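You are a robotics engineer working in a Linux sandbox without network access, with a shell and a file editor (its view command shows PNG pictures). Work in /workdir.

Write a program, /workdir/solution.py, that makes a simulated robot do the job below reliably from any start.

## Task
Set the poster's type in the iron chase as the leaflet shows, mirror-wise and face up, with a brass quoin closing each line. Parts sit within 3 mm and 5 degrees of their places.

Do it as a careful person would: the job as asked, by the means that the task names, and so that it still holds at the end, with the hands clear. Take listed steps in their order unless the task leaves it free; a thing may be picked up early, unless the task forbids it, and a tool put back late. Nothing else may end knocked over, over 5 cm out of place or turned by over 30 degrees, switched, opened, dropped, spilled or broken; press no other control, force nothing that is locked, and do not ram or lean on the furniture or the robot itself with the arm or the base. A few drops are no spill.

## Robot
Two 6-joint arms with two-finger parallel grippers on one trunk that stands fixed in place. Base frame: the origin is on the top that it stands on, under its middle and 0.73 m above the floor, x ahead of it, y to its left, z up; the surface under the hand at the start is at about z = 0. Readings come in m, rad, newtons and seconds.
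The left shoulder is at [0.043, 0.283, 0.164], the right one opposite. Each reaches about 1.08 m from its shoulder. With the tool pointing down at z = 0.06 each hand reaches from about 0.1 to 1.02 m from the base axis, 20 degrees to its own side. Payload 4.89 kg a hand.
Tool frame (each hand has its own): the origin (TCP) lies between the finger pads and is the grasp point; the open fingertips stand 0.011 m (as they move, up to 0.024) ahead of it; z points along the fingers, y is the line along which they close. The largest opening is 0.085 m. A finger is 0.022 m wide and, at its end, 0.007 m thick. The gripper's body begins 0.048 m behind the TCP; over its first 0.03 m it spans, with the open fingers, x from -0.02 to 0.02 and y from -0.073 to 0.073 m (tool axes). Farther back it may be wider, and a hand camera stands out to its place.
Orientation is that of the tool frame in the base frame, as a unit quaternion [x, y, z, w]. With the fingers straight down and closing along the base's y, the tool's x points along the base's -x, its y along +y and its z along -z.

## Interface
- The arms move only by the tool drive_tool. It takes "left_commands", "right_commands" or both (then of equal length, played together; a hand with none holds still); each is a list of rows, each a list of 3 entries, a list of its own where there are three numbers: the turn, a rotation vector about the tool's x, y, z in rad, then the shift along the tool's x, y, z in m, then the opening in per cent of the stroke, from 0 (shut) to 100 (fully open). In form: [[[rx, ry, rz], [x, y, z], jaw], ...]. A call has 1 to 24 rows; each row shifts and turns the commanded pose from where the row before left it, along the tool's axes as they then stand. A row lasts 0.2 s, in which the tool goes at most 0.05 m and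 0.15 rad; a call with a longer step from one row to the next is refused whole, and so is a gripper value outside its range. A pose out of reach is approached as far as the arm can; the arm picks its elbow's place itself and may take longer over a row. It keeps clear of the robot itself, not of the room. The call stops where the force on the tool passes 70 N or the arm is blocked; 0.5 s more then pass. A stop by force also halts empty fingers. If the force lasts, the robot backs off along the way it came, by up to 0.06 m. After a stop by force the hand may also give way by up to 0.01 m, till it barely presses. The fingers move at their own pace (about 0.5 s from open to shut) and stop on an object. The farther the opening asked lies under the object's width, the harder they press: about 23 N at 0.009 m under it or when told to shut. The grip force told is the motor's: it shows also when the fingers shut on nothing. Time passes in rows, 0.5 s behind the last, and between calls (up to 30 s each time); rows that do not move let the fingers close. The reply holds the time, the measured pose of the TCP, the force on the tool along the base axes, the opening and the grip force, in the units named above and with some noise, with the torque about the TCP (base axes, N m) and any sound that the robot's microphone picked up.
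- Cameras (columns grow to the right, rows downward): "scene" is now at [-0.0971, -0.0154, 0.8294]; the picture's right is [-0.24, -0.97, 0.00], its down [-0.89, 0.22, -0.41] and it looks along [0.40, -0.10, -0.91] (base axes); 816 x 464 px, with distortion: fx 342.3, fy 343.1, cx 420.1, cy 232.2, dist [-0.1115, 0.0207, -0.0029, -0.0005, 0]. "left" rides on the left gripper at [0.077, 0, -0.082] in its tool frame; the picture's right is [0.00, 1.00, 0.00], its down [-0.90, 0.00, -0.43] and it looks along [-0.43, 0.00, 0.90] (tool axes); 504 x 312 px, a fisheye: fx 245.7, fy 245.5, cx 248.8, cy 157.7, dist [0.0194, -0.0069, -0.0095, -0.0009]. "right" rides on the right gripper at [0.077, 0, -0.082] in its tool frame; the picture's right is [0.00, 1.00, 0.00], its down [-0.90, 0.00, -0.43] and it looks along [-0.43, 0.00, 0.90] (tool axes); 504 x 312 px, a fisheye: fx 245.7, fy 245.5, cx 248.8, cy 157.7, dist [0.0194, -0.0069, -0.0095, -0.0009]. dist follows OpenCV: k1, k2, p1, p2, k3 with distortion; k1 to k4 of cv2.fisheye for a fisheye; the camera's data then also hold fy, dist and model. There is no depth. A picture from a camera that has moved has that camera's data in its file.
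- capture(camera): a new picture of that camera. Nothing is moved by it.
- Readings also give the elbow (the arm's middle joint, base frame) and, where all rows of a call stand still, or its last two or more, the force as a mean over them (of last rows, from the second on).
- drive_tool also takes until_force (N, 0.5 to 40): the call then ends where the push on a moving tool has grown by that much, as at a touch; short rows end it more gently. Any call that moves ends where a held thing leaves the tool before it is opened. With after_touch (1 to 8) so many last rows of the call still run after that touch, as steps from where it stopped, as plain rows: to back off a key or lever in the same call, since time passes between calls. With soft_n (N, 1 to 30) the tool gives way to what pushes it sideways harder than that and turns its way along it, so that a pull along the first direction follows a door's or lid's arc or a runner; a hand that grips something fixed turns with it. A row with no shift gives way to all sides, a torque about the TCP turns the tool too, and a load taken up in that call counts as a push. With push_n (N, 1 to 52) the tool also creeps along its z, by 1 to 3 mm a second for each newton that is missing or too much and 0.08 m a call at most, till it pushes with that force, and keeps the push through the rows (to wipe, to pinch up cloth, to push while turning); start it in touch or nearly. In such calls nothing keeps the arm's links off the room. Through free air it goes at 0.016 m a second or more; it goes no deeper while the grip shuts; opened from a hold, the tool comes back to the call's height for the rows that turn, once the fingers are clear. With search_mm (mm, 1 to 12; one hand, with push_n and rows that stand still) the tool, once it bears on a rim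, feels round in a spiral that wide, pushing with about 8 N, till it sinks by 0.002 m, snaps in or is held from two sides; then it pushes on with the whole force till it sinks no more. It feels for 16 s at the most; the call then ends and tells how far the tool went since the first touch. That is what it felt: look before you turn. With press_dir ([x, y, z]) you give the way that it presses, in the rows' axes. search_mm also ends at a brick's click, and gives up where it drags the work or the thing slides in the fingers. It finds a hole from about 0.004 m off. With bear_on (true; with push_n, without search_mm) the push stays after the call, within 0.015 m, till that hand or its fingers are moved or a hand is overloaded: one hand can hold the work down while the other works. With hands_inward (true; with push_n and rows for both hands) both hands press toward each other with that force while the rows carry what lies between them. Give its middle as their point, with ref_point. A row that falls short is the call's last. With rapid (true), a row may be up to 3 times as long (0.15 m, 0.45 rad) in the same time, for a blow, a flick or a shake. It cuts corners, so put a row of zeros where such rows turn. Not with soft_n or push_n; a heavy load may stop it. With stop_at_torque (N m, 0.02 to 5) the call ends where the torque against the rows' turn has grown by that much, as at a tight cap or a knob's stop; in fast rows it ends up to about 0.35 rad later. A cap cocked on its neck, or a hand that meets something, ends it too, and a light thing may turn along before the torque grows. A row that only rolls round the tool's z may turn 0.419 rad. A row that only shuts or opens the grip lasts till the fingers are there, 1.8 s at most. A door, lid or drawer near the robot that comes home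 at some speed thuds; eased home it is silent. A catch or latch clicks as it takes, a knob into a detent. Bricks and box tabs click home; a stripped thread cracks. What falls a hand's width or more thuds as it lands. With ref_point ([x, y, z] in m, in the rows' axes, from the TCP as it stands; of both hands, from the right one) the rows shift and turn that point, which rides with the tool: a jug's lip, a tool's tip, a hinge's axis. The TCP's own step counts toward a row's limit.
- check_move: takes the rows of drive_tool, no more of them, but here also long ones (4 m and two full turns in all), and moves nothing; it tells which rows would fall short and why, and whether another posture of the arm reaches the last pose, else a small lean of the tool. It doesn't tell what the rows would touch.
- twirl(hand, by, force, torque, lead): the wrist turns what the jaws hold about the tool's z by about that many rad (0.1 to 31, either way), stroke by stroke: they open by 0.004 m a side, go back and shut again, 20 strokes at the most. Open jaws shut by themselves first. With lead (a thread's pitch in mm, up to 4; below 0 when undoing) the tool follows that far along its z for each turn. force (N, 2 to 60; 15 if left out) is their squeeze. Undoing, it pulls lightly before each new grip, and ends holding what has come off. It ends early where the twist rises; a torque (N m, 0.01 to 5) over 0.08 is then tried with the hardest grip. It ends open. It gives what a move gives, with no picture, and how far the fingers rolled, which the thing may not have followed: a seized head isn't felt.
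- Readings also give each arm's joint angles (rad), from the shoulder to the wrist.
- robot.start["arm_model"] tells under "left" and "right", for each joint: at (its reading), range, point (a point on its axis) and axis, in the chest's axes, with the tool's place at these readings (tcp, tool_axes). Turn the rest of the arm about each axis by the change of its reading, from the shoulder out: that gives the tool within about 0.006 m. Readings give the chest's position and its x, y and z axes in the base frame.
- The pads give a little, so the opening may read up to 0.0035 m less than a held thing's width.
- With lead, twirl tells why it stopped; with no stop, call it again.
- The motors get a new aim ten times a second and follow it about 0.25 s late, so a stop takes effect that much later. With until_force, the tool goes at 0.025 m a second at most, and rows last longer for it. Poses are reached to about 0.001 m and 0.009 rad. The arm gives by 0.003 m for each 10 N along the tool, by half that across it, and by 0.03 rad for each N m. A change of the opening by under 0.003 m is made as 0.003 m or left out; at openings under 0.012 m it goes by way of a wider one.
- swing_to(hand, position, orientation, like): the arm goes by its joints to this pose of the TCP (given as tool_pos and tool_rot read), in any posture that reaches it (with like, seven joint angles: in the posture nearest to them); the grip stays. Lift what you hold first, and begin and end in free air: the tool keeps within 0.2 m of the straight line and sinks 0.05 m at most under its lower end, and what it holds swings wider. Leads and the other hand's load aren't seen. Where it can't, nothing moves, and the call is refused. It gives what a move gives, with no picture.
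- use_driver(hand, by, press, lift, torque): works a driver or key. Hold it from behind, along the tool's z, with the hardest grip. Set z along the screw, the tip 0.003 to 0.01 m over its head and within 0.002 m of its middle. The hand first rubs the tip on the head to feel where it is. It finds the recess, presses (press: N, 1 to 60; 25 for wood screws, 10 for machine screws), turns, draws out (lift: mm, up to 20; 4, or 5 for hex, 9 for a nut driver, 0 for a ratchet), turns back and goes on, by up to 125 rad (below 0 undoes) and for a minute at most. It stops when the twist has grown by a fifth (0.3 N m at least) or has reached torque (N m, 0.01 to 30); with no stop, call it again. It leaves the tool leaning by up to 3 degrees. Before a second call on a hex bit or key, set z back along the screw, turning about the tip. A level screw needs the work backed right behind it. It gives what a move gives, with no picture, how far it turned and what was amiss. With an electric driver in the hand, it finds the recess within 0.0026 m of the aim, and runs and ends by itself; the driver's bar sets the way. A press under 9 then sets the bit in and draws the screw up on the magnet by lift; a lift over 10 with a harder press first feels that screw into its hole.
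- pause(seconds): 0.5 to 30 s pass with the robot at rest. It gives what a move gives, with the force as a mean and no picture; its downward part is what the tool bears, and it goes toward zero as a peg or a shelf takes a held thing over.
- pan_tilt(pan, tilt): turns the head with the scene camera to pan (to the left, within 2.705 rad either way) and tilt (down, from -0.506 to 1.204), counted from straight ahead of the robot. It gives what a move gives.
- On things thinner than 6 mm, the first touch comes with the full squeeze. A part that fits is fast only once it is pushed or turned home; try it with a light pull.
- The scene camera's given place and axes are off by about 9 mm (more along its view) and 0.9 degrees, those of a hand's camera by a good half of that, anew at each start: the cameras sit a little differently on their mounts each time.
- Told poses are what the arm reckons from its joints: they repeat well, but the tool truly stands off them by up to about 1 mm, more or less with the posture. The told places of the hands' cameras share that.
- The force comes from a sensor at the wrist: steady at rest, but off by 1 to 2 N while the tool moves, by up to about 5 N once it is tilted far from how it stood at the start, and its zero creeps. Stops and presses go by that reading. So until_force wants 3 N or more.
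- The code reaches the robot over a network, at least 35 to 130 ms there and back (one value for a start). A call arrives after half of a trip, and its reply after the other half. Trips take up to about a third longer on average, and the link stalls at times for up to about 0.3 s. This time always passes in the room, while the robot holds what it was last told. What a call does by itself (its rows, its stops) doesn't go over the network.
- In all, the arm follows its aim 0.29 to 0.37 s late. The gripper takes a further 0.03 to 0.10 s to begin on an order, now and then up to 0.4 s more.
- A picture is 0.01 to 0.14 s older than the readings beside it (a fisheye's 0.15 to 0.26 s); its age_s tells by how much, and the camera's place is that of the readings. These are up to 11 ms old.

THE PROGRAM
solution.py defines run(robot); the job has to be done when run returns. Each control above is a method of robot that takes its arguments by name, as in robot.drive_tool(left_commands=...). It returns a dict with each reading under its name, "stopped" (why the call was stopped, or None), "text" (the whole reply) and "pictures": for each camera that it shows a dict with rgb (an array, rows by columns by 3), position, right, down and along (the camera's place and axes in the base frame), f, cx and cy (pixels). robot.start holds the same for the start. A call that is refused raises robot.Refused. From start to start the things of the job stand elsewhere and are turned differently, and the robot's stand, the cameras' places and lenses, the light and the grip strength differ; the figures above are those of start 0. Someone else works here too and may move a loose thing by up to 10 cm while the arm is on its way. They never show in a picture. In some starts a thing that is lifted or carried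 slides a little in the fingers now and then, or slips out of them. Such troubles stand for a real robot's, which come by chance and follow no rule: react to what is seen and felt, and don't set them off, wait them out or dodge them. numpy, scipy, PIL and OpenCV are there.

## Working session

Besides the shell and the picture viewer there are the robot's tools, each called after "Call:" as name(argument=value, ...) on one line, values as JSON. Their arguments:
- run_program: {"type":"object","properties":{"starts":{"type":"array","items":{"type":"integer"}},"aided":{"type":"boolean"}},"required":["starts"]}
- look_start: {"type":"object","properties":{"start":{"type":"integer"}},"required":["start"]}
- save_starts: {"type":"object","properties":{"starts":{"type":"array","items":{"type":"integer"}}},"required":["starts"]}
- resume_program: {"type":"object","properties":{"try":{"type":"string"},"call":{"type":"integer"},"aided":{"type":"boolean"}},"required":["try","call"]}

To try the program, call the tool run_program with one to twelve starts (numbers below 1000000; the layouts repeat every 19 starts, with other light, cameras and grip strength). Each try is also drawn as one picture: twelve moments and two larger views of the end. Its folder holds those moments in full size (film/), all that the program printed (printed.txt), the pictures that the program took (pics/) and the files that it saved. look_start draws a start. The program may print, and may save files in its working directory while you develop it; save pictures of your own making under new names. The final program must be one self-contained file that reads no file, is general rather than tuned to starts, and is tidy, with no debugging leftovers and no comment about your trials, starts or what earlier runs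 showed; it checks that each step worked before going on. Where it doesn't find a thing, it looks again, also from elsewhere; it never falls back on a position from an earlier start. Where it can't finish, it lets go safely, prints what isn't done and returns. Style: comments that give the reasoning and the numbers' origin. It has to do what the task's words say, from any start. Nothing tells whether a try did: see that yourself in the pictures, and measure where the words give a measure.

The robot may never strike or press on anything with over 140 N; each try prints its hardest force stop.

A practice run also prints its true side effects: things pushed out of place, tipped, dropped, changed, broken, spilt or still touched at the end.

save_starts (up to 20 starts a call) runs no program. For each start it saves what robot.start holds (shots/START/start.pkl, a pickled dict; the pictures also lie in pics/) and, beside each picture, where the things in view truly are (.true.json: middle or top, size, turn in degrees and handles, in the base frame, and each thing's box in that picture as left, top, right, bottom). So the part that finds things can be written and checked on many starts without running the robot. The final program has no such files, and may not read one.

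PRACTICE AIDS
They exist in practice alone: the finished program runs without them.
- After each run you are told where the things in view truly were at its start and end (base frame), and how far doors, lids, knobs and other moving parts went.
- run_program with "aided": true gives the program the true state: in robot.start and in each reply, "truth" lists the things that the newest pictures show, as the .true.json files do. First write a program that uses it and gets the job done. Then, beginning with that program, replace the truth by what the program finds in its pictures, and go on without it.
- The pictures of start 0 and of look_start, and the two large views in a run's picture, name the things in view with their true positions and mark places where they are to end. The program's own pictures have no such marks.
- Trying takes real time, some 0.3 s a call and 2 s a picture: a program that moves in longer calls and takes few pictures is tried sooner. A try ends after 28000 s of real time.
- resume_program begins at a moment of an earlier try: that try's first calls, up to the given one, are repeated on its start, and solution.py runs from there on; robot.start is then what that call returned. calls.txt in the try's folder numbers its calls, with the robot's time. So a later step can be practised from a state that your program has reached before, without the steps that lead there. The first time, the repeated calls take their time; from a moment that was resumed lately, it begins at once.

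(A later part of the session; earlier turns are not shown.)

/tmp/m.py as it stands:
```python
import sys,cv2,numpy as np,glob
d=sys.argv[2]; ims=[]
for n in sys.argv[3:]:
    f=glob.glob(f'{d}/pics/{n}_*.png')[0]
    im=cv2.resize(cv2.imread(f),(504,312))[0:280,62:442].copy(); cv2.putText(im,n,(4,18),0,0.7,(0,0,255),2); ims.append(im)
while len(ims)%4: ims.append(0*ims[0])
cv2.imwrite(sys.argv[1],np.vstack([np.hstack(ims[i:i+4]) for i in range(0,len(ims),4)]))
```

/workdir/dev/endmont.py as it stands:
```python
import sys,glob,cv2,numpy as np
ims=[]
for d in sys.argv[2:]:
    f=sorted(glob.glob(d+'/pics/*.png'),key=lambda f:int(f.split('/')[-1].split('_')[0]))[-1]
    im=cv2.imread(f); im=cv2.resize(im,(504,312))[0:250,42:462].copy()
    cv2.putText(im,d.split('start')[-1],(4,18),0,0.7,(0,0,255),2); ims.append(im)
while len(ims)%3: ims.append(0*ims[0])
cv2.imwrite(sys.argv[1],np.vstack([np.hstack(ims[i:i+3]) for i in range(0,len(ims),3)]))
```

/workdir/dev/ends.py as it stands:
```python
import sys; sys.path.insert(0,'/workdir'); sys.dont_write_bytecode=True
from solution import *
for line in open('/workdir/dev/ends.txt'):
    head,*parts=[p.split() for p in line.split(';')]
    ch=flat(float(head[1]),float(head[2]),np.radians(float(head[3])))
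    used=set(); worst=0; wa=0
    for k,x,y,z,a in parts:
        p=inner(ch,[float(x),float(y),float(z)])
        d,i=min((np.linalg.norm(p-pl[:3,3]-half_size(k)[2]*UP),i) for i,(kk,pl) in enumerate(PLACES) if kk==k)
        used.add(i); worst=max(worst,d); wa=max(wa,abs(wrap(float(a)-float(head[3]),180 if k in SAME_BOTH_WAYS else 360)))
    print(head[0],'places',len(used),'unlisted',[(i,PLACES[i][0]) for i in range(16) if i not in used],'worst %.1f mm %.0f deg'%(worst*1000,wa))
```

View /tmp/m103.png

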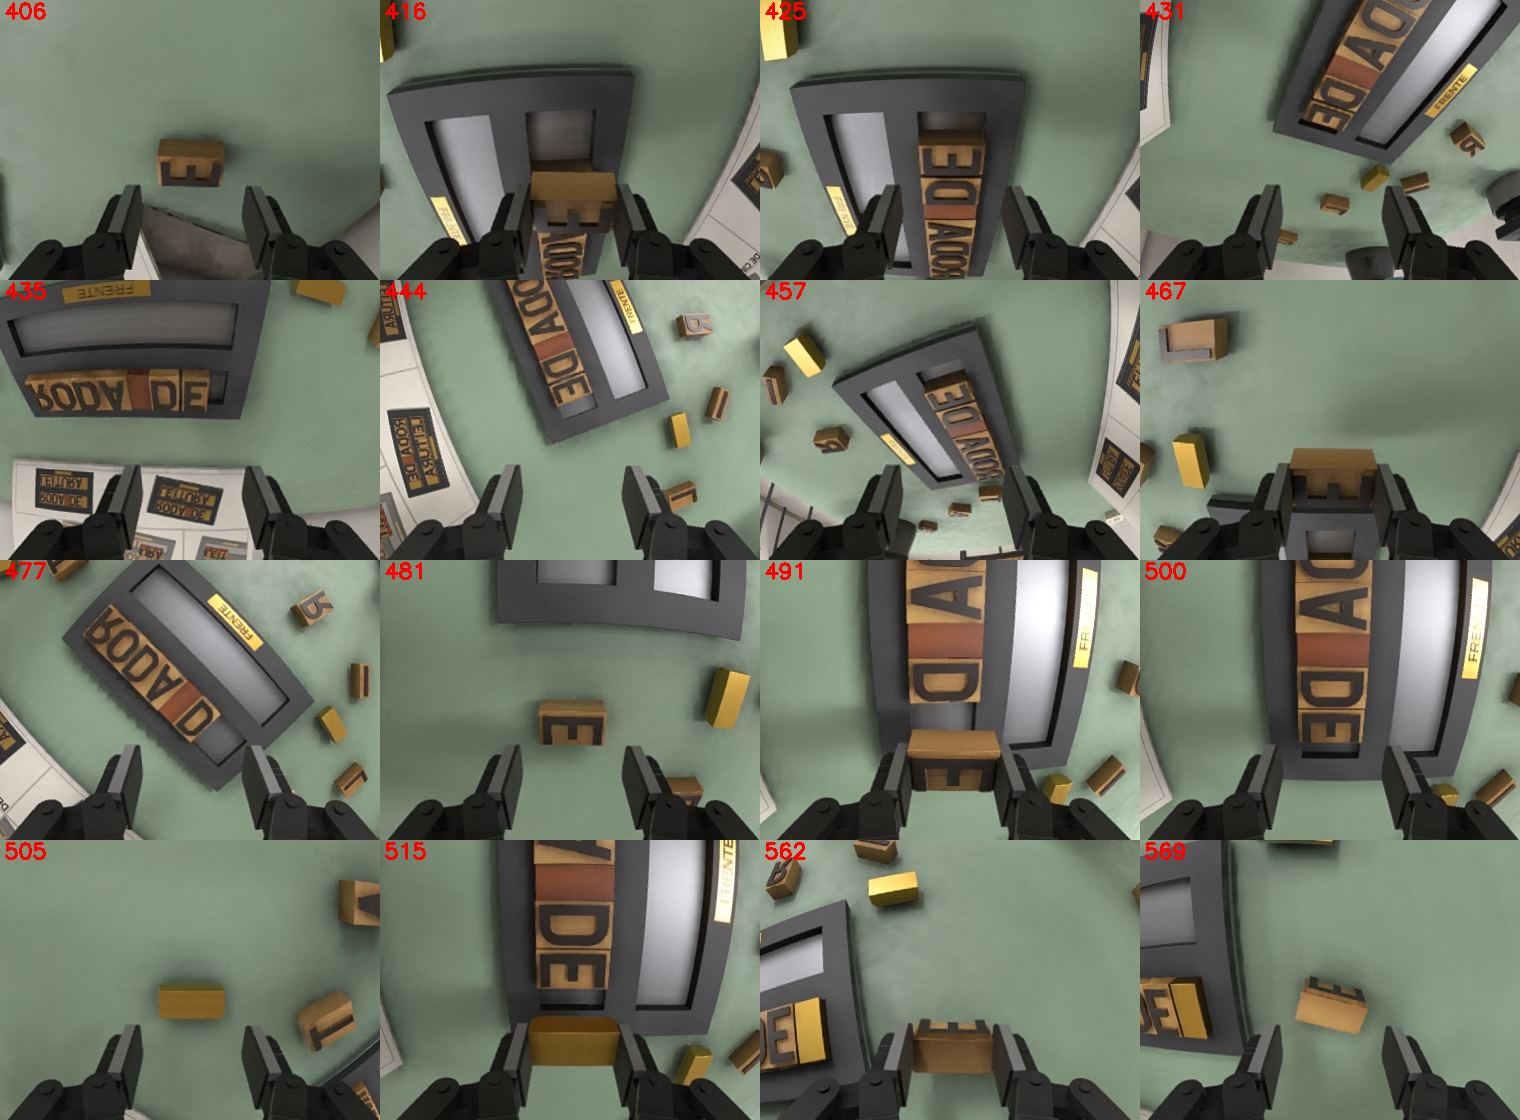

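```bash
cd /workdir && ls runs/022_start108/pics/*.png | sed 's/.*\///' | tr '\n' ' '; echo; ls runs/022_start106/pics/*.png | sed 's/.*\///' | tr '\n' ' '
```

```text
000_left.png 000_right.png 000_scene.png 009_scene.png 014_left.png 019_left.png 023_left.png 028_left.png 033_left.png 038_left.png 047_right.png 052_right.png 056_right.png 061_right.png 065_right.png 070_right.png 071_scene.png 078_left.png 085_right.png 093_left.png 098_left.png 105_right.png 110_right.png 121_right.png 132_right.png 136_right.png 148_right.png 158_right.png 163_right.png 174_right.png 183_right.png 194_right.png 204_right.png 208_right.png 219_right.png 229_right.png 234_right.png 244_right.png 254_right.png 259_right.png 271_right.png 280_right.png 292_right.png 301_right.png 305_right.png 316_right.png 326_right.png 330_right.png 340_right.png 353_right.png 357_right.png 371_right.png 376_right.png 381_right.png 389_left.png 394_left.png 398_left.png 408_left.png 418_left.png 424_left.png 435_left.png 440_left.png 444_left.png 453_left.png 457_left.png 466_right.png 476_right.png 486_right.png 490_right.png 500_right.png 510_right.png 514_right.png 525_right.png 535_right.png 539_right.png 549_right.png 558_right.png 562_right.png 574_right.png 583_right.png 587_right.png 598_right.png 610_right.png 614_right.png 
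000_left.png 000_right.png 000_scene.png 009_scene.png 014_left.png 019_left.png 023_left.png 028_left.png 033_left.png 043_right.png 048_right.png 052_right.png 057_right.png 061_right.png 066_right.png 067_scene.png 074_right.png 079_right.png 084_right.png 092_left.png 105_left.png 116_left.png 120_left.png 131_left.png 142_left.png 147_left.png 160_left.png 170_left.png 174_left.png 185_left.png 195_left.png 199_left.png 210_left.png 220_left.png 227_left.png 238_left.png 247_left.png 257_left.png 267_left.png 271_left.png 282_left.png 292_left.png 296_left.png 307_left.png 319_left.png 324_left.png 334_left.png 344_left.png 348_left.png 359_left.png 367_left.png 378_left.png 382_left.png 386_left.png 395_left.png 399_left.png 410_left.png 419_left.png 424_left.png 434_left.png 442_left.png 454_left.png 463_left.png 468_left.png 478_left.png 487_left.png 494_right.png 498_right.png 506_right.png 516_right.png 524_right.png 535_right.png 544_right.png 550_right.png 563_right.png 567_right.png 571_right.png 581_right.png 585_right.png 595_right.png 607_right.png 611_right.png 
```

Call:
run_program(starts=[112,113,114,115,116,117,118], aided=false)

```text
start 112: the program ran to its end; ended at 1157 s after 757 calls; force stops 0; side effects: none; picture: runs/023_start112/film.png
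truly, at the start (base frame, m): iron chase middle [0.205, -0.031, 0.009], turned -9.0 degrees; letter r type block middle [0.535, -0.225, 0.012], turned 83.0 degrees; letter o type block middle [0.367, -0.292, 0.012], turned -114.0 degrees; letter d type block middle [0.467, -0.408, 0.012], turned -51.0 degrees; letter a type block middle [0.407, -0.129, 0.012], turned 82.0 degrees; blank space block middle [0.349, 0.182, 0.01], turned -92.0 degrees; letter d type block middle [0.463, -0.055, 0.012], turned 34.0 degrees; letter e type block middle [0.318, -0.222, 0.012], turned -93.0 degrees; brass quoin middle [0.297, 0.344, 0.01], turned -174.0 degrees; letter l type block middle [0.387, 0.117, 0.012], turned -84.0 degrees; letter e type block middle [0.236, 0.42, 0.012], turned 165.0 degrees; letter i type block middle [0.396, 0.237, 0.012], turned 91.0 degrees; letter t type block middle [0.165, -0.179, 0.012], turned -101.0 degrees; letter u type block middle [0.46, 0.02, 0.012], turned 5.0 degrees; letter r type block middle [0.28, 0.281, 0.012], turned -179.0 degrees; brass quoin middle [0.397, -0.007, 0.01], turned 145.0 degrees
truly, at the end (base frame, m): iron chase middle [0.205, -0.031, 0.009], turned -9.0 degrees; letter r type block middle [0.297, -0.013, 0.02], turned -9.0 degrees; letter o type block middle [0.27, -0.009, 0.02], turned 171.0 degrees; letter d type block middle [0.168, 0.008, 0.02], turned -9.0 degrees; letter a type block middle [0.215, 0.0, 0.02], turned -9.0 degrees; blank space block middle [0.191, 0.004, 0.018], turned 171.0 degrees; letter d type block middle [0.243, -0.004, 0.02], turned -9.0 degrees; letter e type block middle [0.143, 0.012, 0.02], turned -9.0 degrees; brass quoin middle [0.111, -0.048, 0.018], turned -9.0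 degrees; letter l type block middle [0.287, -0.078, 0.02], turned -9.0 degrees; letter e type block middle [0.263, -0.074, 0.02], turned -9.0 degrees; letter i type block middle [0.242, -0.071, 0.02], turned -9.0 degrees; letter t type block middle [0.219, -0.066, 0.02], turned -10.0 degrees; letter u type block middle [0.191, -0.062, 0.02], turned -10.0 degrees; letter r type block middle [0.163, -0.057, 0.02], turned -10.0 degrees; letter a type block middle [0.135, -0.053, 0.02], turned -10.0 degrees
Trying again: the fingers closed to 33 mm on the L.
Trying again: the right arm was stopped on its way: stopped in row 21 (right hand): the held thing left the tool; the commanded pose is now the measured one.
Trying again: the U did not come up with the hand.
Trying again: the right arm was stopped on its way: stopped in row 5 (right hand): the held thing left the tool; the commanded pose is now the measured one.
Trying again: the right arm was stopped on its way: stopped in row 16 (right hand): the held thing left the tool; the commanded pose is now the measured one.
Both lines are set and closed.

start 113: the program ran to its end; ended at 894 s after 609 calls; force stops 0; side effects: none; picture: runs/023_start113/film.png
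truly, at the start (base frame, m): iron chase middle [0.355, 0.027, 0.009], turned -85.0 degrees; letter r type block middle [0.196, 0.041, 0.012], turned 53.0 degrees; letter o type block middle [0.191, -0.22, 0.012], turned 159.0 degrees; letter d type block middle [0.38, -0.325, 0.012], turned -55.0 degrees; letter a type block middle [0.396, -0.186, 0.012], turned 66.0 degrees; blank space block middle [0.371, 0.352, 0.01], turned -167.0 degrees; letter d type block middle [0.281, -0.161, 0.012], turned -171.0 degrees; letter e type block middle [0.084, -0.031, 0.012], turned 43.0 degrees; brass quoin middle [0.081, 0.204, 0.01], turned -91.0 degrees; letter l type block middle [0.604, 0.363, 0.012], turned -155.0 degrees; letter e type block middle [0.514, 0.129, 0.012], turned 55.0 degrees; letter i type block middle [0.111, 0.157, 0.012], turned -57.0 degrees; letter t type block middle [0.506, 0.018, 0.012], turned -85.0 degrees; letter u type block middle [0.44, 0.339, 0.012], turned 86.0 degrees; letter r type block middle [0.268, 0.336, 0.012], turned 52.0 degrees; letter a type block middle [0.303, 0.456, 0.012], turned 51.0 degrees
truly, at the end (base frame, m): iron chase middle [0.355, 0.027, 0.009], turned -85.0 degrees; letter r type block middle [0.396, -0.057, 0.02], turned -85.0 degrees; letter o type block middle [0.393, -0.03, 0.02], turned 95.0 degrees; letter d type block middle [0.383, 0.072, 0.02], turned -85.0 degrees; letter a type block middle [0.388, 0.025, 0.02], turned -85.0 degrees; blank space block middle [0.386, 0.049, 0.018], turned 95.0 degrees; letter d type block middle [0.391, -0.003, 0.02], turned -85.0 degrees; letter e type block middle [0.329, -0.04, 0.02], turned -85.0 degrees; brass quoin middle [0.314, 0.115, 0.018],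 turned -85.0 degrees; letter l type block middle [0.331, -0.064, 0.02], turned -85.0 degrees; letter e type block middle [0.382, 0.098, 0.02], turned -85.0 degrees; letter i type block middle [0.327, -0.019, 0.02], turned -85.0 degrees; letter t type block middle [0.325, 0.004, 0.02], turned -85.0 degrees; letter u type block middle [0.322, 0.033, 0.02], turned -84.0 degrees; letter r type block middle [0.319, 0.061, 0.02], turned -84.0 degrees; letter a type block middle [0.316, 0.089, 0.02], turned -85.0 degrees
Trying again: the D has slid in the fingers.
Trying again: the L did not come up with the hand.
Trying again: the fingers closed to 15 mm on the E.
Both lines are set and closed.

start 114: the program ran to its end; ended at 734 s after 526 calls; force stops 0; side effects: none; picture: runs/023_start114/film.png
truly, at the start (base frame, m): iron chase middle [0.357, -0.016, 0.009], turned -91.0 degrees; letter r type block middle [0.169, -0.246, 0.012], turned 27.0 degrees; letter o type block middle [0.199, -0.149, 0.012], turned -146.0 degrees; letter d type block middle [0.487, -0.346, 0.012], turned 54.0 degrees; letter a type block middle [0.331, -0.412, 0.012], turned 59.0 degrees; blank space block middle [0.196, 0.337, 0.01], turned -155.0 degrees; letter d type block middle [0.341, -0.202, 0.012], turned -88.0 degrees; letter e type block middle [0.467, -0.052, 0.012], turned -15.0 degrees; brass quoin middle [0.426, 0.215, 0.01], turned 121.0 degrees; letter l type block middle [0.222, 0.18, 0.012], turned -69.0 degrees; letter e type block middle [0.329, 0.292, 0.012], turned 128.0 degrees; letter i type block middle [0.55, 0.236, 0.012], turned 103.0 degrees; letter t type block middle [0.215, 0.084, 0.012], turned -31.0 degrees; letter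 u type block middle [0.198, 0.01, 0.012], turned 12.0 degrees; letter r type block middle [0.111, 0.227, 0.012], turned -93.0 degrees; letter a type block middle [0.314, 0.182, 0.012], turned 35.0 degrees
truly, at the end (base frame, m): iron chase middle [0.357, -0.016, 0.009], turned -91.0 degrees; letter r type block middle [0.389, -0.104, 0.02], turned -91.0 degrees; letter o type block middle [0.389, -0.076, 0.02], turned -91.0 degrees; letter d type block middle [0.39, 0.027, 0.02], turned -91.0 degrees; letter a type block middle [0.326, 0.05, 0.02], turned -91.0 degrees; blank space block middle [0.39, 0.003, 0.018], turned -91.0 degrees; letter d type block middle [0.389, -0.049, 0.02], turned -91.0 degrees; letter e type block middle [0.391, 0.052, 0.02], turned -91.0 degrees; brass quoin middle [0.391, 0.074, 0.018], turned 89.0 degrees; letter l type block middle [0.324, -0.104, 0.02], turned -91.0 degrees; letter e type block middle [0.324, -0.079, 0.02], turned -91.0 degrees; letter i type block middle [0.325, -0.058, 0.02], turned 89.0 degrees; letter t type block middle [0.325, -0.035, 0.02], turned -91.0 degrees; letter u type block middle [0.326, -0.006, 0.02], turned -91.0 degrees; letter r type block middle [0.326, 0.022, 0.02], turned -91.0 degrees; letter a type block middle [0.39, -0.021, 0.02], turned -91.0 degrees
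Trying again: the E has slid in the fingers.
Both lines are set and closed.

start 115: the program ran to its end; ended at 709 s after 503 calls; force stops 0; side effects: none; picture: runs/023_start115/film.png
truly, at the start (base frame, m): iron chase middle [0.309, 0.083, 0.009], turned -92.0 degrees; letter r type block middle [0.025, -0.195, 0.012], turned -83.0 degrees; letter o type block middle [0.233, -0.209, 0.012], turned 79.0 degrees; letter d type block middle [0.345, -0.137, 0.012], turned 107.0 degrees; letter a type block middle [0.223, -0.081, 0.012], turned -16.0 degrees; blank space block middle [0.244, 0.411, 0.01], turned -42.0 degrees; letter d type block middle [0.436, 0.059, 0.012], turned -56.0 degrees; letter e type block middle [0.447, -0.119, 0.012], turned 49.0 degrees; brass quoin middle [0.233, 0.347, 0.01], turned -25.0 degrees; letter l type block middle [0.212, 0.251, 0.012], turned -143.0 degrees; letter e type block middle [0.453, 0.315, 0.012], turned 70.0 degrees; letter i type block middle [0.146, 0.249, 0.012], turned 126.0 degrees; letter t type block middle [0.098, 0.081, 0.012], turned -111.0 degrees; letter u type block middle [0.29, 0.518, 0.012], turned 103.0 degrees; letter r type block middle [0.152, 0.145, 0.012], turned -173.0 degrees; letter a type block middle [0.391, 0.507, 0.012], turned -38.0 degrees
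truly, at the end (base frame, m): iron chase middle [0.309, 0.083, 0.009], turned -92.0 degrees; letter r type block middle [0.339, -0.005, 0.02], turned -92.0 degrees; letter o type block middle [0.34, 0.022, 0.02], turned 88.0 degrees; letter d type block middle [0.343, 0.125, 0.02], turned -92.0 degrees; letter a type block middle [0.342, 0.077, 0.02], turned -92.0 degrees; blank space block middle [0.342, 0.102, 0.018], turned -92.0 degrees; letter d type block middle [0.341, 0.049, 0.02], turned -92.0 degrees; letter e type block middle [0.343, 0.15, 0.02], turned -92.0 degrees; brass quoin middle [0.28, 0.175, 0.018], turned -93.0 degrees; letter l type block middle [0.274, -0.004, 0.02], turned -92.0 degrees; letter e type block middle [0.275, 0.02, 0.02], turned -92.0 degrees; letter i type block middle [0.276, 0.041, 0.02], turned 88.0 degrees; letter t type block middle [0.276, 0.064, 0.02], turned -92.0 degrees; letter u type block middle [0.277, 0.093, 0.02], turned -92.0 degrees; letter r type block middle [0.278, 0.121, 0.02], turned -92.0 degrees; letter a type block middle [0.279, 0.149, 0.02], turned -92.0 degrees
Both lines are set and closed.

start 116: the program ran to its end; ended at 676 s after 483 calls; force stops 0; side effects: none; picture: runs/023_start116/film.png
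truly, at the start (base frame, m): iron chase middle [0.27, 0.047, 0.009], turned 167.0 degrees; letter r type block middle [0.471, -0.123, 0.012], turned 159.0 degrees; letter o type block middle [0.509, -0.369, 0.012], turned 27.0 degrees; letter d type block middle [0.362, -0.102, 0.012], turned 7.0 degrees; letter a type block middle [0.209, -0.321, 0.012], turned 26.0 degrees; blank space block middle [0.431, 0.248, 0.01], turned 126.0 degrees; letter d type block middle [0.342, -0.275, 0.012], turned -32.0 degrees; letter e type block middle [0.473, -0.021, 0.012], turned -179.0 degrees; brass quoin middle [0.331, 0.251, 0.01], turned -126.0 degrees; letter l type block middle [0.55, 0.275, 0.012], turned -94.0 degrees; letter e type block middle [0.463, 0.158, 0.012], turned 111.0 degrees; letter i type block middle [0.14, 0.235, 0.012], turned 44.0 degrees; letter t type block middle [0.479, -0.229, 0.012], turned -96.0 degrees; letter u type block middle [0.441, 0.324, 0.012], turned 92.0 degrees; letter r type block middle [0.203, 0.309, 0.012], turned -178.0 degrees; letter a type block middle [0.447, 0.079, 0.012], turned 9.0 degrees
truly, at the end (base frame, m): iron chase middle [0.27, 0.047, 0.009], turned 167.0 degrees; letter r type block middle [0.177, 0.034, 0.02], turned 167.0 degrees; letter o type block middle [0.204, 0.029, 0.02], turned 167.0 degrees; letter d type block middle [0.23, 0.023, 0.02], turned 167.0 degrees; letter a type block middle [0.34, 0.064, 0.02], turned 167.0 degrees; blank space block middle [0.281, 0.011, 0.018], turned 167.0 degrees; letter d type block middle [0.304, 0.006, 0.02], turned 167.0 degrees; letter e type block middle [0.329, 0.001, 0.02], turned 167.0 degrees; brass quoin middle [0.351, -0.005, 0.018], turned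 166.0 degrees; letter l type block middle [0.19, 0.098, 0.02], turned 167.0 degrees; letter e type block middle [0.214, 0.093, 0.02], turned 167.0 degrees; letter i type block middle [0.234, 0.088, 0.02], turned -13.0 degrees; letter t type block middle [0.257, 0.083, 0.02], turned 167.0 degrees; letter u type block middle [0.285, 0.076, 0.02], turned 167.0 degrees; letter r type block middle [0.313, 0.07, 0.02], turned 167.0 degrees; letter a type block middle [0.258, 0.017, 0.02], turned 167.0 degrees
Both lines are set and closed.

start 117: the program ran to its end; ended at 706 s after 500 calls; force stops 0; side effects: none; picture: runs/023_start117/film.png
truly, at the start (base frame, m): iron chase middle [0.298, -0.015, 0.009], turned 179.0 degrees; letter r type block middle [0.35, -0.232, 0.012], turned -90.0 degrees; letter o type block middle [0.255, -0.225, 0.012], turned 137.0 degrees; letter d type block middle [0.374, -0.162, 0.012], turned 36.0 degrees; letter a type block middle [0.498, 0.073, 0.012], turned -71.0 degrees; blank space block middle [0.358, 0.231, 0.01], turned 59.0 degrees; letter d type block middle [0.346, -0.282, 0.012], turned 103.0 degrees; letter e type block middle [0.219, -0.341, 0.012], turned -37.0 degrees; brass quoin middle [0.447, 0.191, 0.01], turned -44.0 degrees; letter l type block middle [0.292, 0.388, 0.012], turned -150.0 degrees; letter e type block middle [0.192, 0.186, 0.012], turned 23.0 degrees; letter i type block middle [0.399, 0.118, 0.012], turned 167.0 degrees; letter t type block middle [0.491, -0.265, 0.012], turned 139.0 degrees; letter u type block middle [0.221, 0.333, 0.012], turned 54.0 degrees; letter r type block middle [0.428, 0.281, 0.012], turned 73.0 degrees; letter a type block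 middle [0.309, 0.137, 0.012], turned -60.0 degrees
truly, at the end (base frame, m): iron chase middle [0.298, -0.015, 0.009], turned 179.0 degrees; letter r type block middle [0.21, -0.045, 0.02], turned 179.0 degrees; letter o type block middle [0.238, -0.045, 0.02], turned 179.0 degrees; letter d type block middle [0.265, -0.047, 0.02], turned 179.0 degrees; letter a type block middle [0.364, 0.017, 0.02], turned 179.0 degrees; blank space block middle [0.317, -0.047, 0.018], turned -1.0 degrees; letter d type block middle [0.34, -0.048, 0.02], turned 179.0 degrees; letter e type block middle [0.235, 0.019, 0.02], turned 179.0 degrees; brass quoin middle [0.389, 0.016, 0.018], turned -2.0 degrees; letter l type block middle [0.21, 0.02, 0.02], turned 179.0 degrees; letter e type block middle [0.366, -0.048, 0.02], turned 179.0 degrees; letter i type block middle [0.256, 0.019, 0.02], turned 179.0 degrees; letter t type block middle [0.279, 0.018, 0.02], turned 179.0 degrees; letter u type block middle [0.308, 0.018, 0.02], turned 179.0 degrees; letter r type block middle [0.336, 0.018, 0.02], turned 179.0 degrees; letter a type block middle [0.293, -0.047, 0.02], turned 179.0 degrees
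Both lines are set and closed.

start 118: the program ran to its end; ended at 674 s after 477 calls; force stops 0; side effects: none; picture: runs/023_start118/film.png
truly, at the start (base frame, m): iron chase middle [0.305, -0.05, 0.009], turned -90.0 degrees; letter r type block middle [0.146, -0.206, 0.012], turned -82.0 degrees; letter o type block middle [0.322, -0.306, 0.012], turned 145.0 degrees; letter d type block middle [0.168, 0.035, 0.012], turned 0.0 degrees; letter a type block middle [0.252, -0.387, 0.012], turned 94.0 degrees; blank space block middle [0.311, 0.119, 0.01], turned -137.0 degrees; letter d type block middle [0.217, -0.291, 0.012], turned 50.0 degrees; letter e type block middle [0.181, -0.077, 0.012], turned -10.0 degrees; brass quoin middle [0.405, 0.12, 0.01], turned -6.0 degrees; letter l type block middle [0.389, -0.231, 0.012], turned -20.0 degrees; letter e type block middle [0.427, 0.245, 0.012], turned 54.0 degrees; letter i type block middle [0.244, 0.282, 0.012], turned 88.0 degrees; letter t type block middle [0.189, -0.149, 0.012], turned -1.0 degrees; letter u type block middle [0.503, 0.272, 0.012], turned -93.0 degrees; letter r type block middle [0.44, 0.042, 0.012], turned -96.0 degrees; letter a type block middle [0.077, 0.142, 0.012], turned -133.0 degrees
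truly, at the end (base frame, m): iron chase middle [0.305, -0.05, 0.009], turned -90.0 degrees; letter r type block middle [0.272, -0.013, 0.02], turned -90.0 degrees; letter o type block middle [0.338, -0.11, 0.02], turned 90.0 degrees; letter d type block middle [0.337, -0.083, 0.02], turned -90.0 degrees; letter a type block middle [0.272, 0.015, 0.02], turned -90.0 degrees; blank space block middle [0.338, -0.031, 0.018], turned -90.0 degrees; letter d type block middle [0.337, -0.007, 0.02], turned -90.0 degrees; letter e type block middle [0.337, 0.018, 0.02], turned -90.0 degrees; brass quoin middle [0.273, 0.04, 0.018], turned -90.0 degrees; letter l type block middle [0.272, -0.139, 0.02], turned -90.0 degrees; letter e type block middle [0.273, -0.114, 0.02], turned -90.0 degrees; letter i type block middle [0.273, -0.093, 0.02], turned 90.0 degrees; letter t type block middle [0.273, -0.07, 0.02], turned -90.0 degrees; letter u type block middle [0.273, -0.041, 0.02], turned -90.0 degrees; letter r type block middle [0.337, -0.138, 0.02], turned -90.0 degrees; letter a type block middle [0.338, -0.055, 0.02], turned -90.0 degrees
Both lines are set and closed.
```

```bash
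cd /workdir && cat >> dev/ends.txt <<'EOF'
112 .205 -.031 -9; R .297 -.013 .02 -9; O .27 -.009 .02 171; D .168 .008 .02 -9; A .215 0 .02 -9; space .191 .004 .018 171; D .243 -.004 .02 -9; E .143 .012 .02 -9; quoin .111 -.048 .018 -9; L .287 -.078 .02 -9; E .263 -.074 .02 -9; I .242 -.071 .02 -9; T .219 -.066 .02 -10; U .191 -.062 .02 -10; R .163 -.057 .02 -10; A .135 -.053 .02 -10
113 .355 .027 -85; R .396 -.057 .02 -85; O .393 -.03 .02 95; D .383 .072 .02 -85; A .388 .025 .02 -85; space .386 .049 .018 95; D .391 -.003 .02 -85; E .329 -.04 .02 -85; quoin .314 .115 .018 -85; L .331 -.064 .02 -85; E .382 .098 .02 -85; I .327 -.019 .02 -85; T .325 .004 .02 -85; U .322 .033 .02 -84; R .319 .061 .02 -84; A .316 .089 .02 -85
114 .357 -.016 -91; R .389 -.104 .02 -91; O .389 -.076 .02 -91; D .39 .027 .02 -91; A .326 .05 .02 -91; space .39 .003 .018 -91; D .389 -.049 .02 -91; E .391 .052 .02 -91; quoin .391 .074 .018 89; L .324 -.104 .02 -91; E .324 -.079 .02 -91; I .325 -.058 .02 89; T .325 -.035 .02 -91; U .326 -.006 .02 -91; R .326 .022 .02 -91; A .39 -.021 .02 -91
115 .309 .083 -92; R .339 -.005 .02 -92; O .34 .022 .02 88; D .343 .125 .02 -92; A .342 .077 .02 -92; space .342 .102 .018 -92; D .341 .049 .02 -92; E .343 .15 .02 -92; quoin .28 .175 .018 -93; L .274 -.004 .02 -92; E .275 .02 .02 -92; I .276 .041 .02 88; T .276 .064 .02 -92; U .277 .093 .02 -92; R .278 .121 .02 -92; A .279 .149 .02 -92
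116 .27 .047 167; R .177 .034 .02 167; O .204 .029 .02 167; D .23 .023 .02 167; A .34 .064 .02 167; space .281 .011 .018 167; D .304 .006 .02 167; E .329 .001 .02 167; quoin .351 -.005 .018 166; L .19 .098 .02 167; E .214 .093 .02 167; I .234 .088 .02 -13; T .257 .083 .02 167; U .285 .076 .02 167; R .313 .07 .02 167; A .258 .017 .02 167
117 .298 -.015 179; R .21 -.045 .02 179; O .238 -.045 .02 179; D .265 -.047 .02 179; A .364 .017 .02 179; space .317 -.047 .018 -1; D .34 -.048 .02 179; E .235 .019 .02 179; quoin .389 .016 .018 -2; L .21 .02 .02 179; E .366 -.048 .02 179; I .256 .019 .02 179; T .279 .018 .02 179; U .308 .018 .02 179; R .336 .018 .02 179; A .293 -.047 .02 179
118 .305 -.05 -90; R .272 -.013 .02 -90; O .338 -.11 .02 90; D .337 -.083 .02 -90; A .272 .015 .02 -90; space .338 -.031 .018 -90; D .337 -.007 .02 -90; E .337 .018 .02 -90; quoin .273 .04 .018 -90; L .272 -.139 .02 -90; E .273 -.114 .02 -90; I .273 -.093 .02 90; T .273 -.07 .02 -90; U .273 -.041 .02 -90; R .337 -.138 .02 -90; A .338 -.055 .02 -90
EOF
python3 dev/ends.py | tail -7; python3 dev/endmont.py /tmp/ends_b.png runs/023_start1*; python3 /tmp/m.py /tmp/m108.png runs/022_start108 353 357 371 376 381 389 394 398 408 418 424 435; ls runs/023_start112/pics/*.png | sed 's/.*\///;s/_.*//' | tr '\n' ' '; echo;  ls runs/023_start113/pics/*.png | sed 's/.*\///;s/_.*//' | tr '\n' ' '
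```

```text
112 places 15 unlisted [(7, 'quoin')] worst 1.3 mm 1 deg
113 places 15 unlisted [(7, 'quoin')] worst 1.4 mm 1 deg
114 places 15 unlisted [(15, 'quoin')] worst 1.5 mm 0 deg
115 places 15 unlisted [(7, 'quoin')] worst 1.1 mm 1 deg
116 places 15 unlisted [(15, 'quoin')] worst 1.5 mm 1 deg
117 places 15 unlisted [(7, 'quoin')] worst 1.6 mm 1 deg
118 places 15 unlisted [(7, 'quoin')] worst 0.9 mm 0 deg
000 000 000 009 014 019 023 028 033 038 043 048 052 058 067 072 076 081 086 091 096 101 102 106 114 119 124 135 140 144 154 159 163 174 179 183 193 197 202 213 223 227 238 248 252 263 273 281 292 301 306 316 326 330 341 354 358 369 374 378 386 392 396 407 416 422 436 440 444 453 458 462 473 482 486 497 506 510 521 530 534 546 550 554 558 563 568 578 587 593 604 612 623 633 647 653 659 666 671 675 686 690 694 703 707 711 725 729 733 739 746 750 762 774 778 782 786 794 801 807 811 
000 000 000 009 014 019 023 028 032 038 046 051 055 060 064 069 070 077 083 088 093 102 112 121 125 130 142 153 161 172 182 186 197 207 211 223 233 238 248 258 262 273 277 286 290 300 310 314 325 335 339 349 362 366 377 384 396 401 405 409 414 418 429 439 443 455 461 465 470 474 480 491 500 507 517 526 530 541 550 554 566 575 579 590 600 604 614 623 629 639 651 655 
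```

View /tmp/ends_b.png

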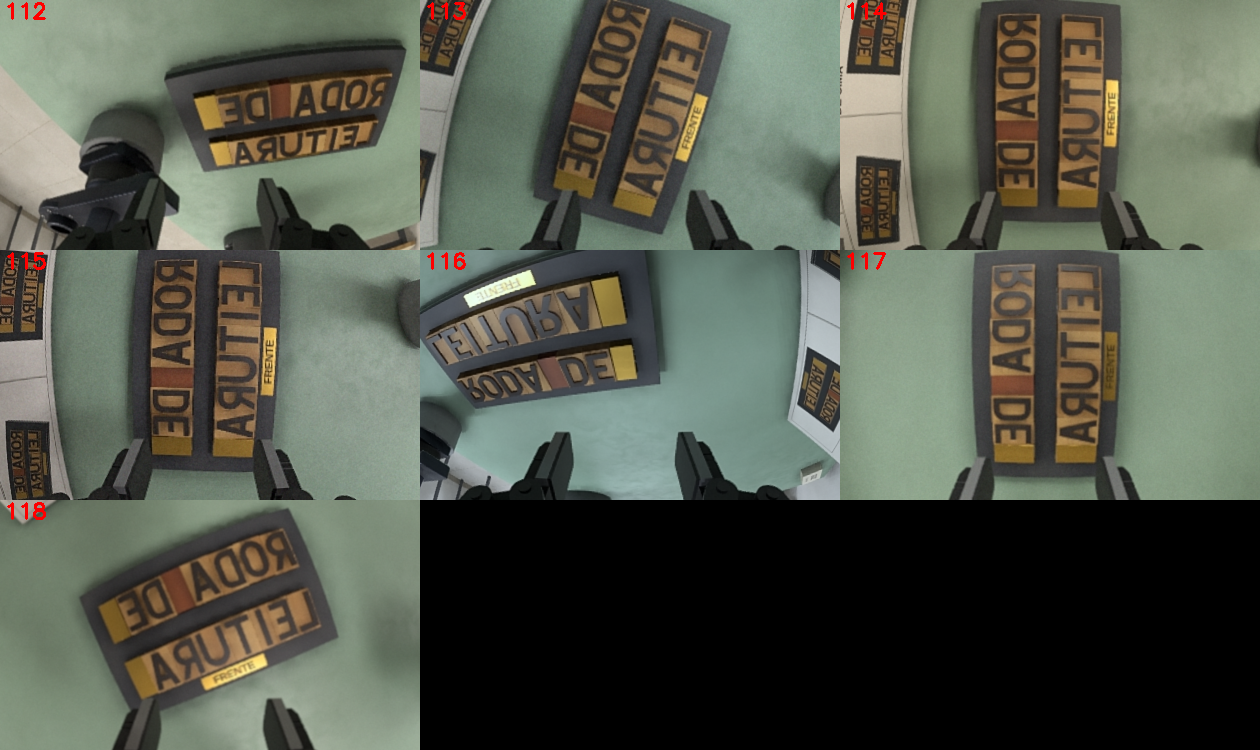

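View /tmp/m108.png

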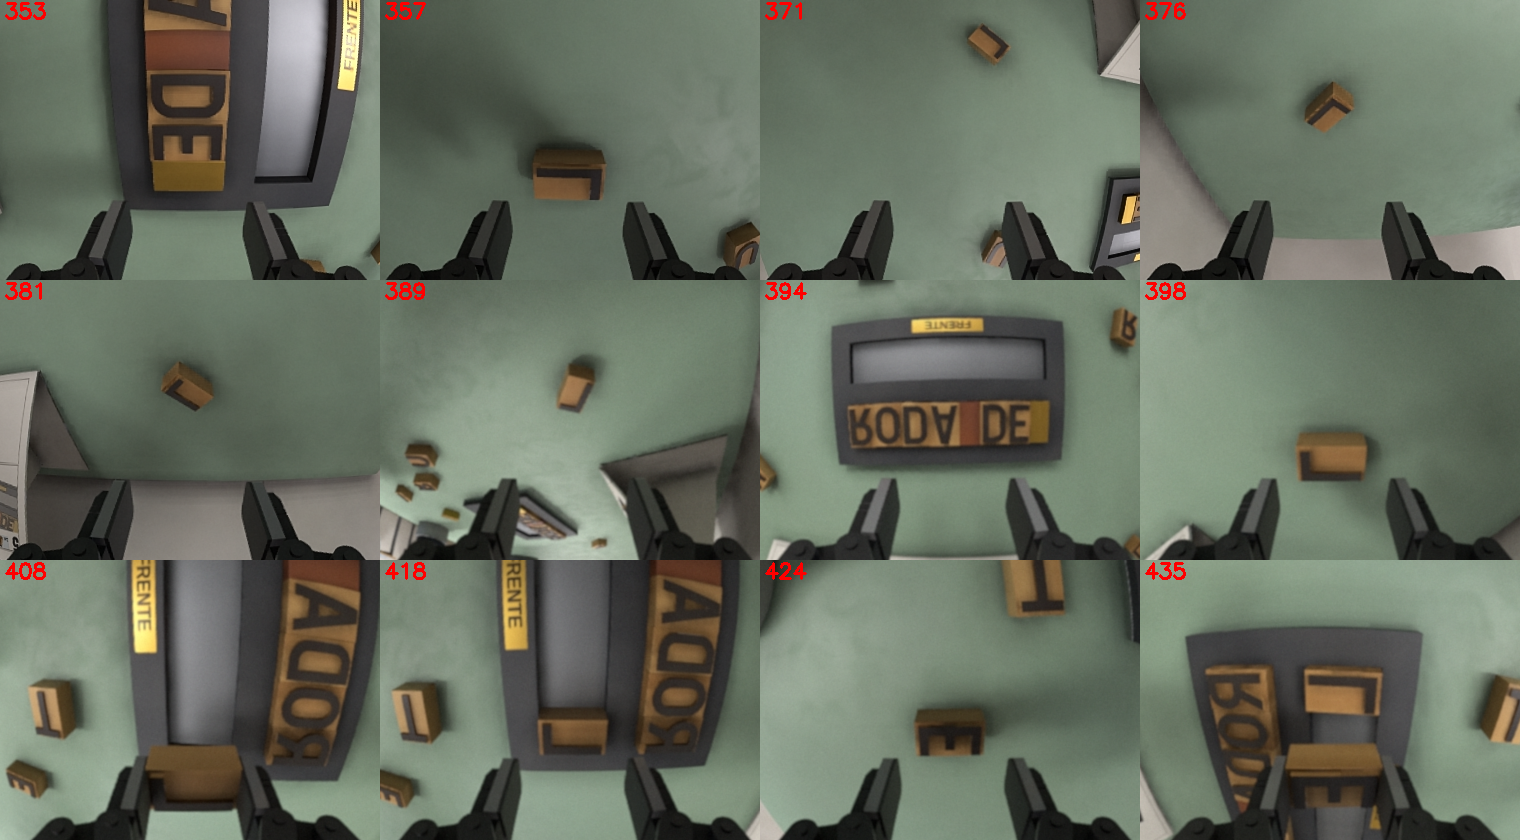

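```bash
cd /workdir && python3 /tmp/m.py /tmp/m103b.png runs/022_start103 531 542 551 562 569 574 578 583 587 591 603 612 616 624 638 643; python3 /tmp/m.py /tmp/m113.png runs/023_start113 384 396 401 405 409 414 418 429 439 443 455 461 465 470 474 480; sed -n 505,600p runs/022_start103/calls.txt | tr '\n' ';'
```

```text
505 805.5 s drive_tool;506 806.6 s pause;507 809.4 s drive_tool;508 810.6 s drive_tool;509 812.0 s drive_tool;510 812.5 s check_move;511 817.1 s drive_tool;512 818.2 s pause;513 818.3 s capture;514 821.3 s drive_tool;515 822.4 s drive_tool;516 823.8 s drive_tool;517 824.0 s check_move;518 827.0 s drive_tool;519 828.1 s pause;520 828.2 s capture;521 828.7 s capture;522 829.1 s check_move;523 831.0 s drive_tool;524 832.1 s pause;525 832.3 s capture;526 834.2 s check_move;527 839.3 s drive_tool;528 840.4 s pause;529 840.5 s capture;530 841.3 s check_move;531 846.9 s drive_tool;532 848.6 s drive_tool;533 849.8 s pause;534 849.9 s capture;535 850.0 s check_move;536 854.4 s drive_tool;537 855.5 s pause;538 855.6 s capture;539 855.7 s check_move;540 859.7 s drive_tool;541 860.8 s pause;542 860.9 s capture;543 865.4 s check_move;544 866.7 s drive_tool;545 867.8 s pause;546 870.6 s drive_tool;547 872.6 s drive_tool;548 874.2 s drive_tool;549 874.8 s check_move;550 880.4 s drive_tool;551 881.7 s drive_tool;552 882.8 s pause;553 882.9 s capture;554 886.3 s drive_tool;555 888.4 s drive_tool;556 889.6 s drive_tool;557 891.0 s drive_tool;558 891.1 s check_move;559 896.7 s drive_tool;560 898.5 s drive_tool;561 899.6 s pause;562 899.7 s capture;563 899.9 s check_move;564 904.2 s drive_tool;565 905.3 s pause;566 905.4 s capture;567 905.6 s check_move;568 910.4 s drive_tool;569 910.5 s check_move;570 912.3 s drive_tool;571 912.4 s check_move;572 917.4 s drive_tool;573 918.5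 s pause;574 918.6 s capture;575 923.0 s check_move;576 928.6 s drive_tool;577 930.0 s drive_tool;578 931.1 s pause;579 933.6 s drive_tool;580 934.8 s drive_tool;581 936.0 s drive_tool;582 937.5 s drive_tool;583 937.7 s check_move;584 943.2 s drive_tool;585 946.0 s drive_tool;586 947.1 s pause;587 947.2 s capture;588 948.3 s check_move;589 953.8 s drive_tool;590 957.0 s drive_tool;591 958.1 s pause;592 958.2 s capture;593 958.4 s check_move;594 960.1 s drive_tool;595 960.3 s check_move;596 964.8 s drive_tool;597 965.9 s pause;598 966.0 s capture;599 966.2 s check_move;600 970.8 s drive_tool;
```

View /tmp/m103b.png

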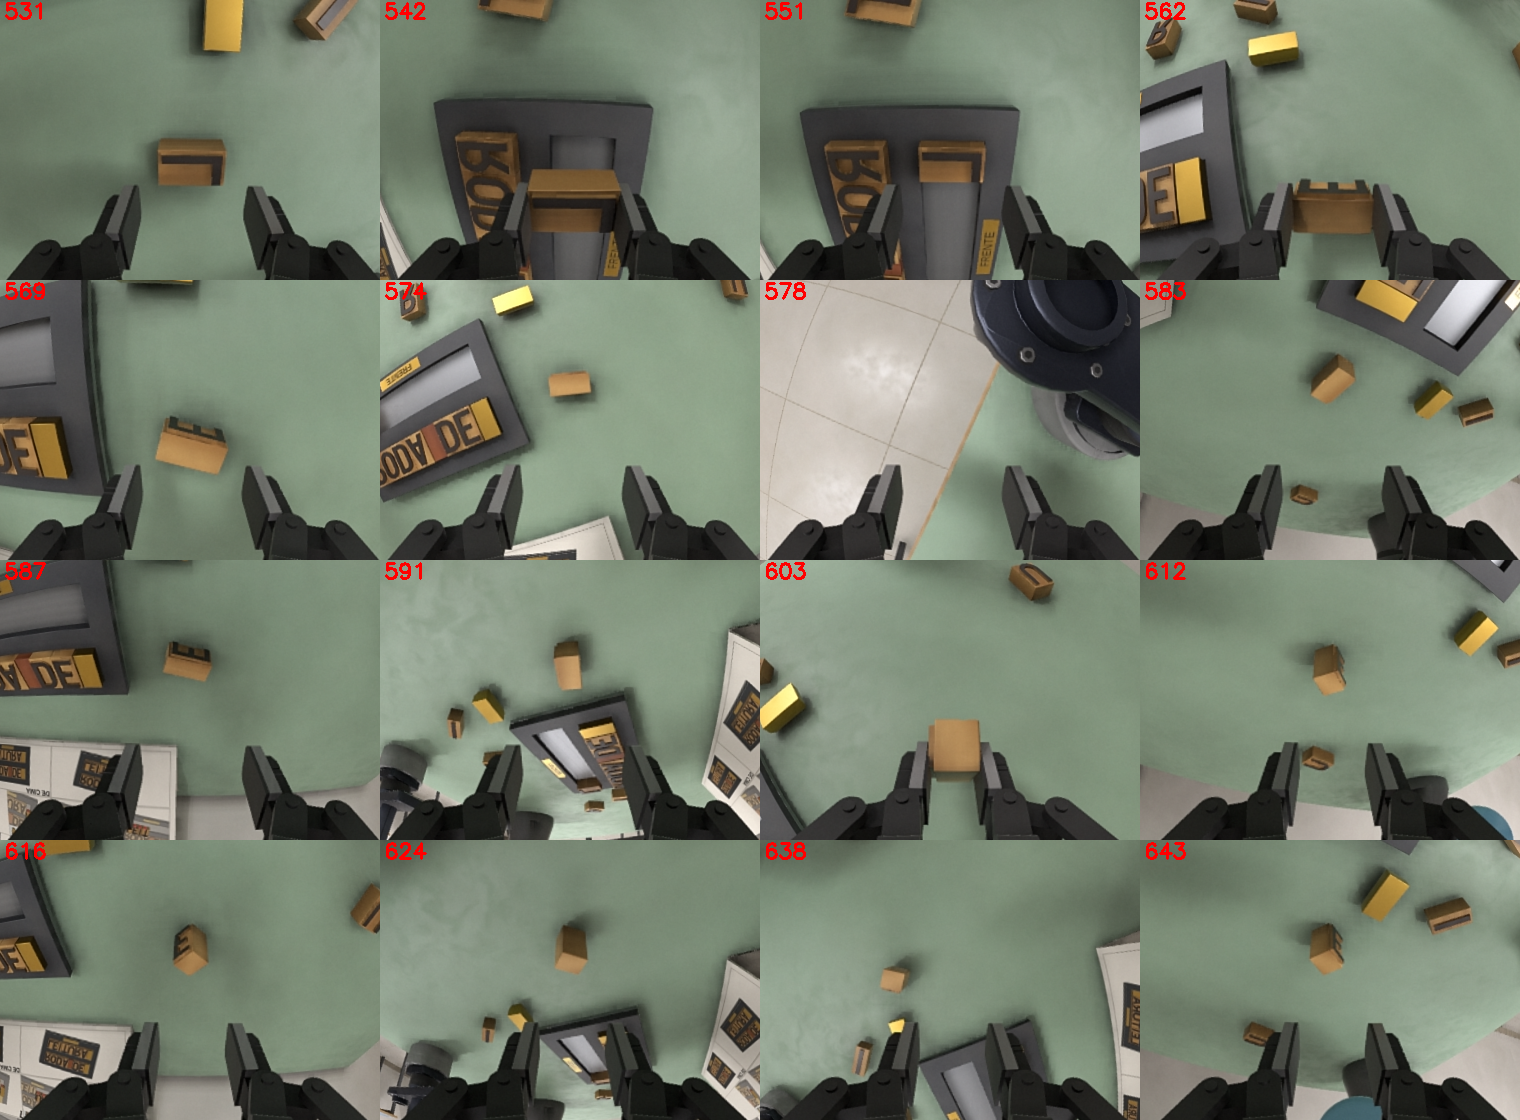

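View /tmp/m113.png

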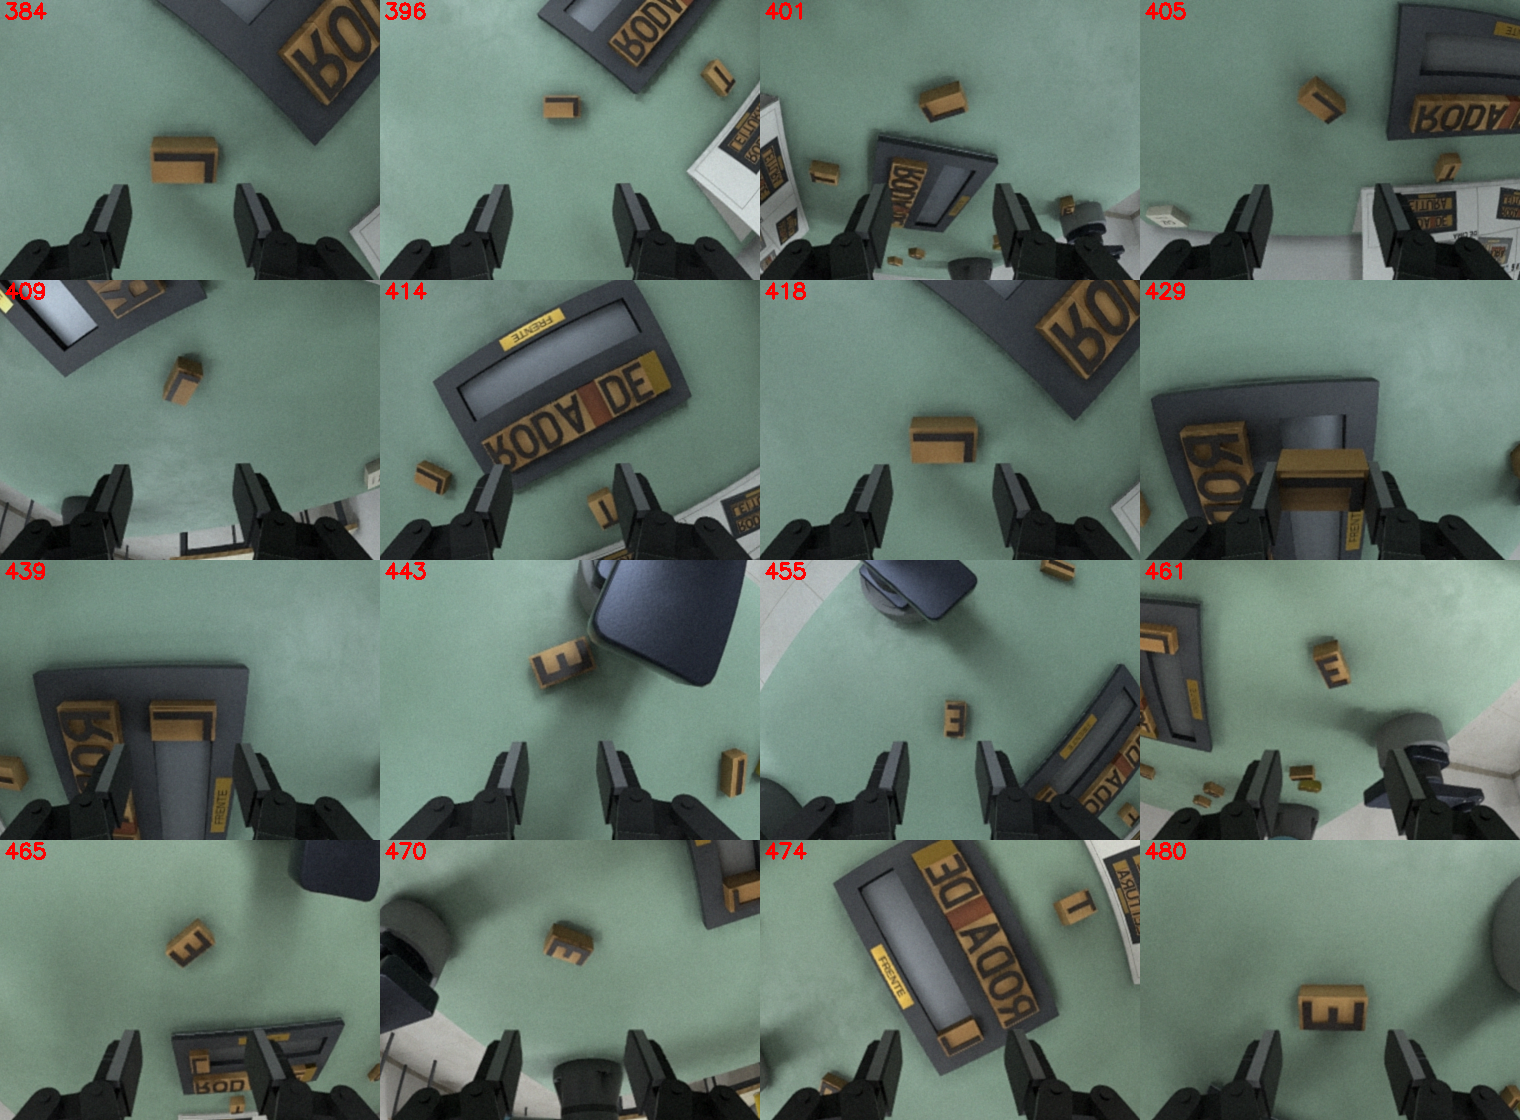

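```bash
cd /workdir && python3 /tmp/m.py /tmp/m103c.png runs/022_start103 068 076 083 088 095 105 110 119 123 132 140 144 152 160 165 174 179 187 193 197; python3 - <<'EOF'
import cv2,glob
a=cv2.imread('/workdir/runs/022_start103/pics/069_scene.png'); b=cv2.imread('/workdir/runs/022_start103/pics/570_scene.png')
import numpy as np
cv2.imwrite('/tmp/s103.png',np.hstack([cv2.resize(x[60:330,260:640],None,fx=2,fy=2,interpolation=cv2.INTER_CUBIC) for x in (a,b)]))
EOF
```

```text
(no output)
```

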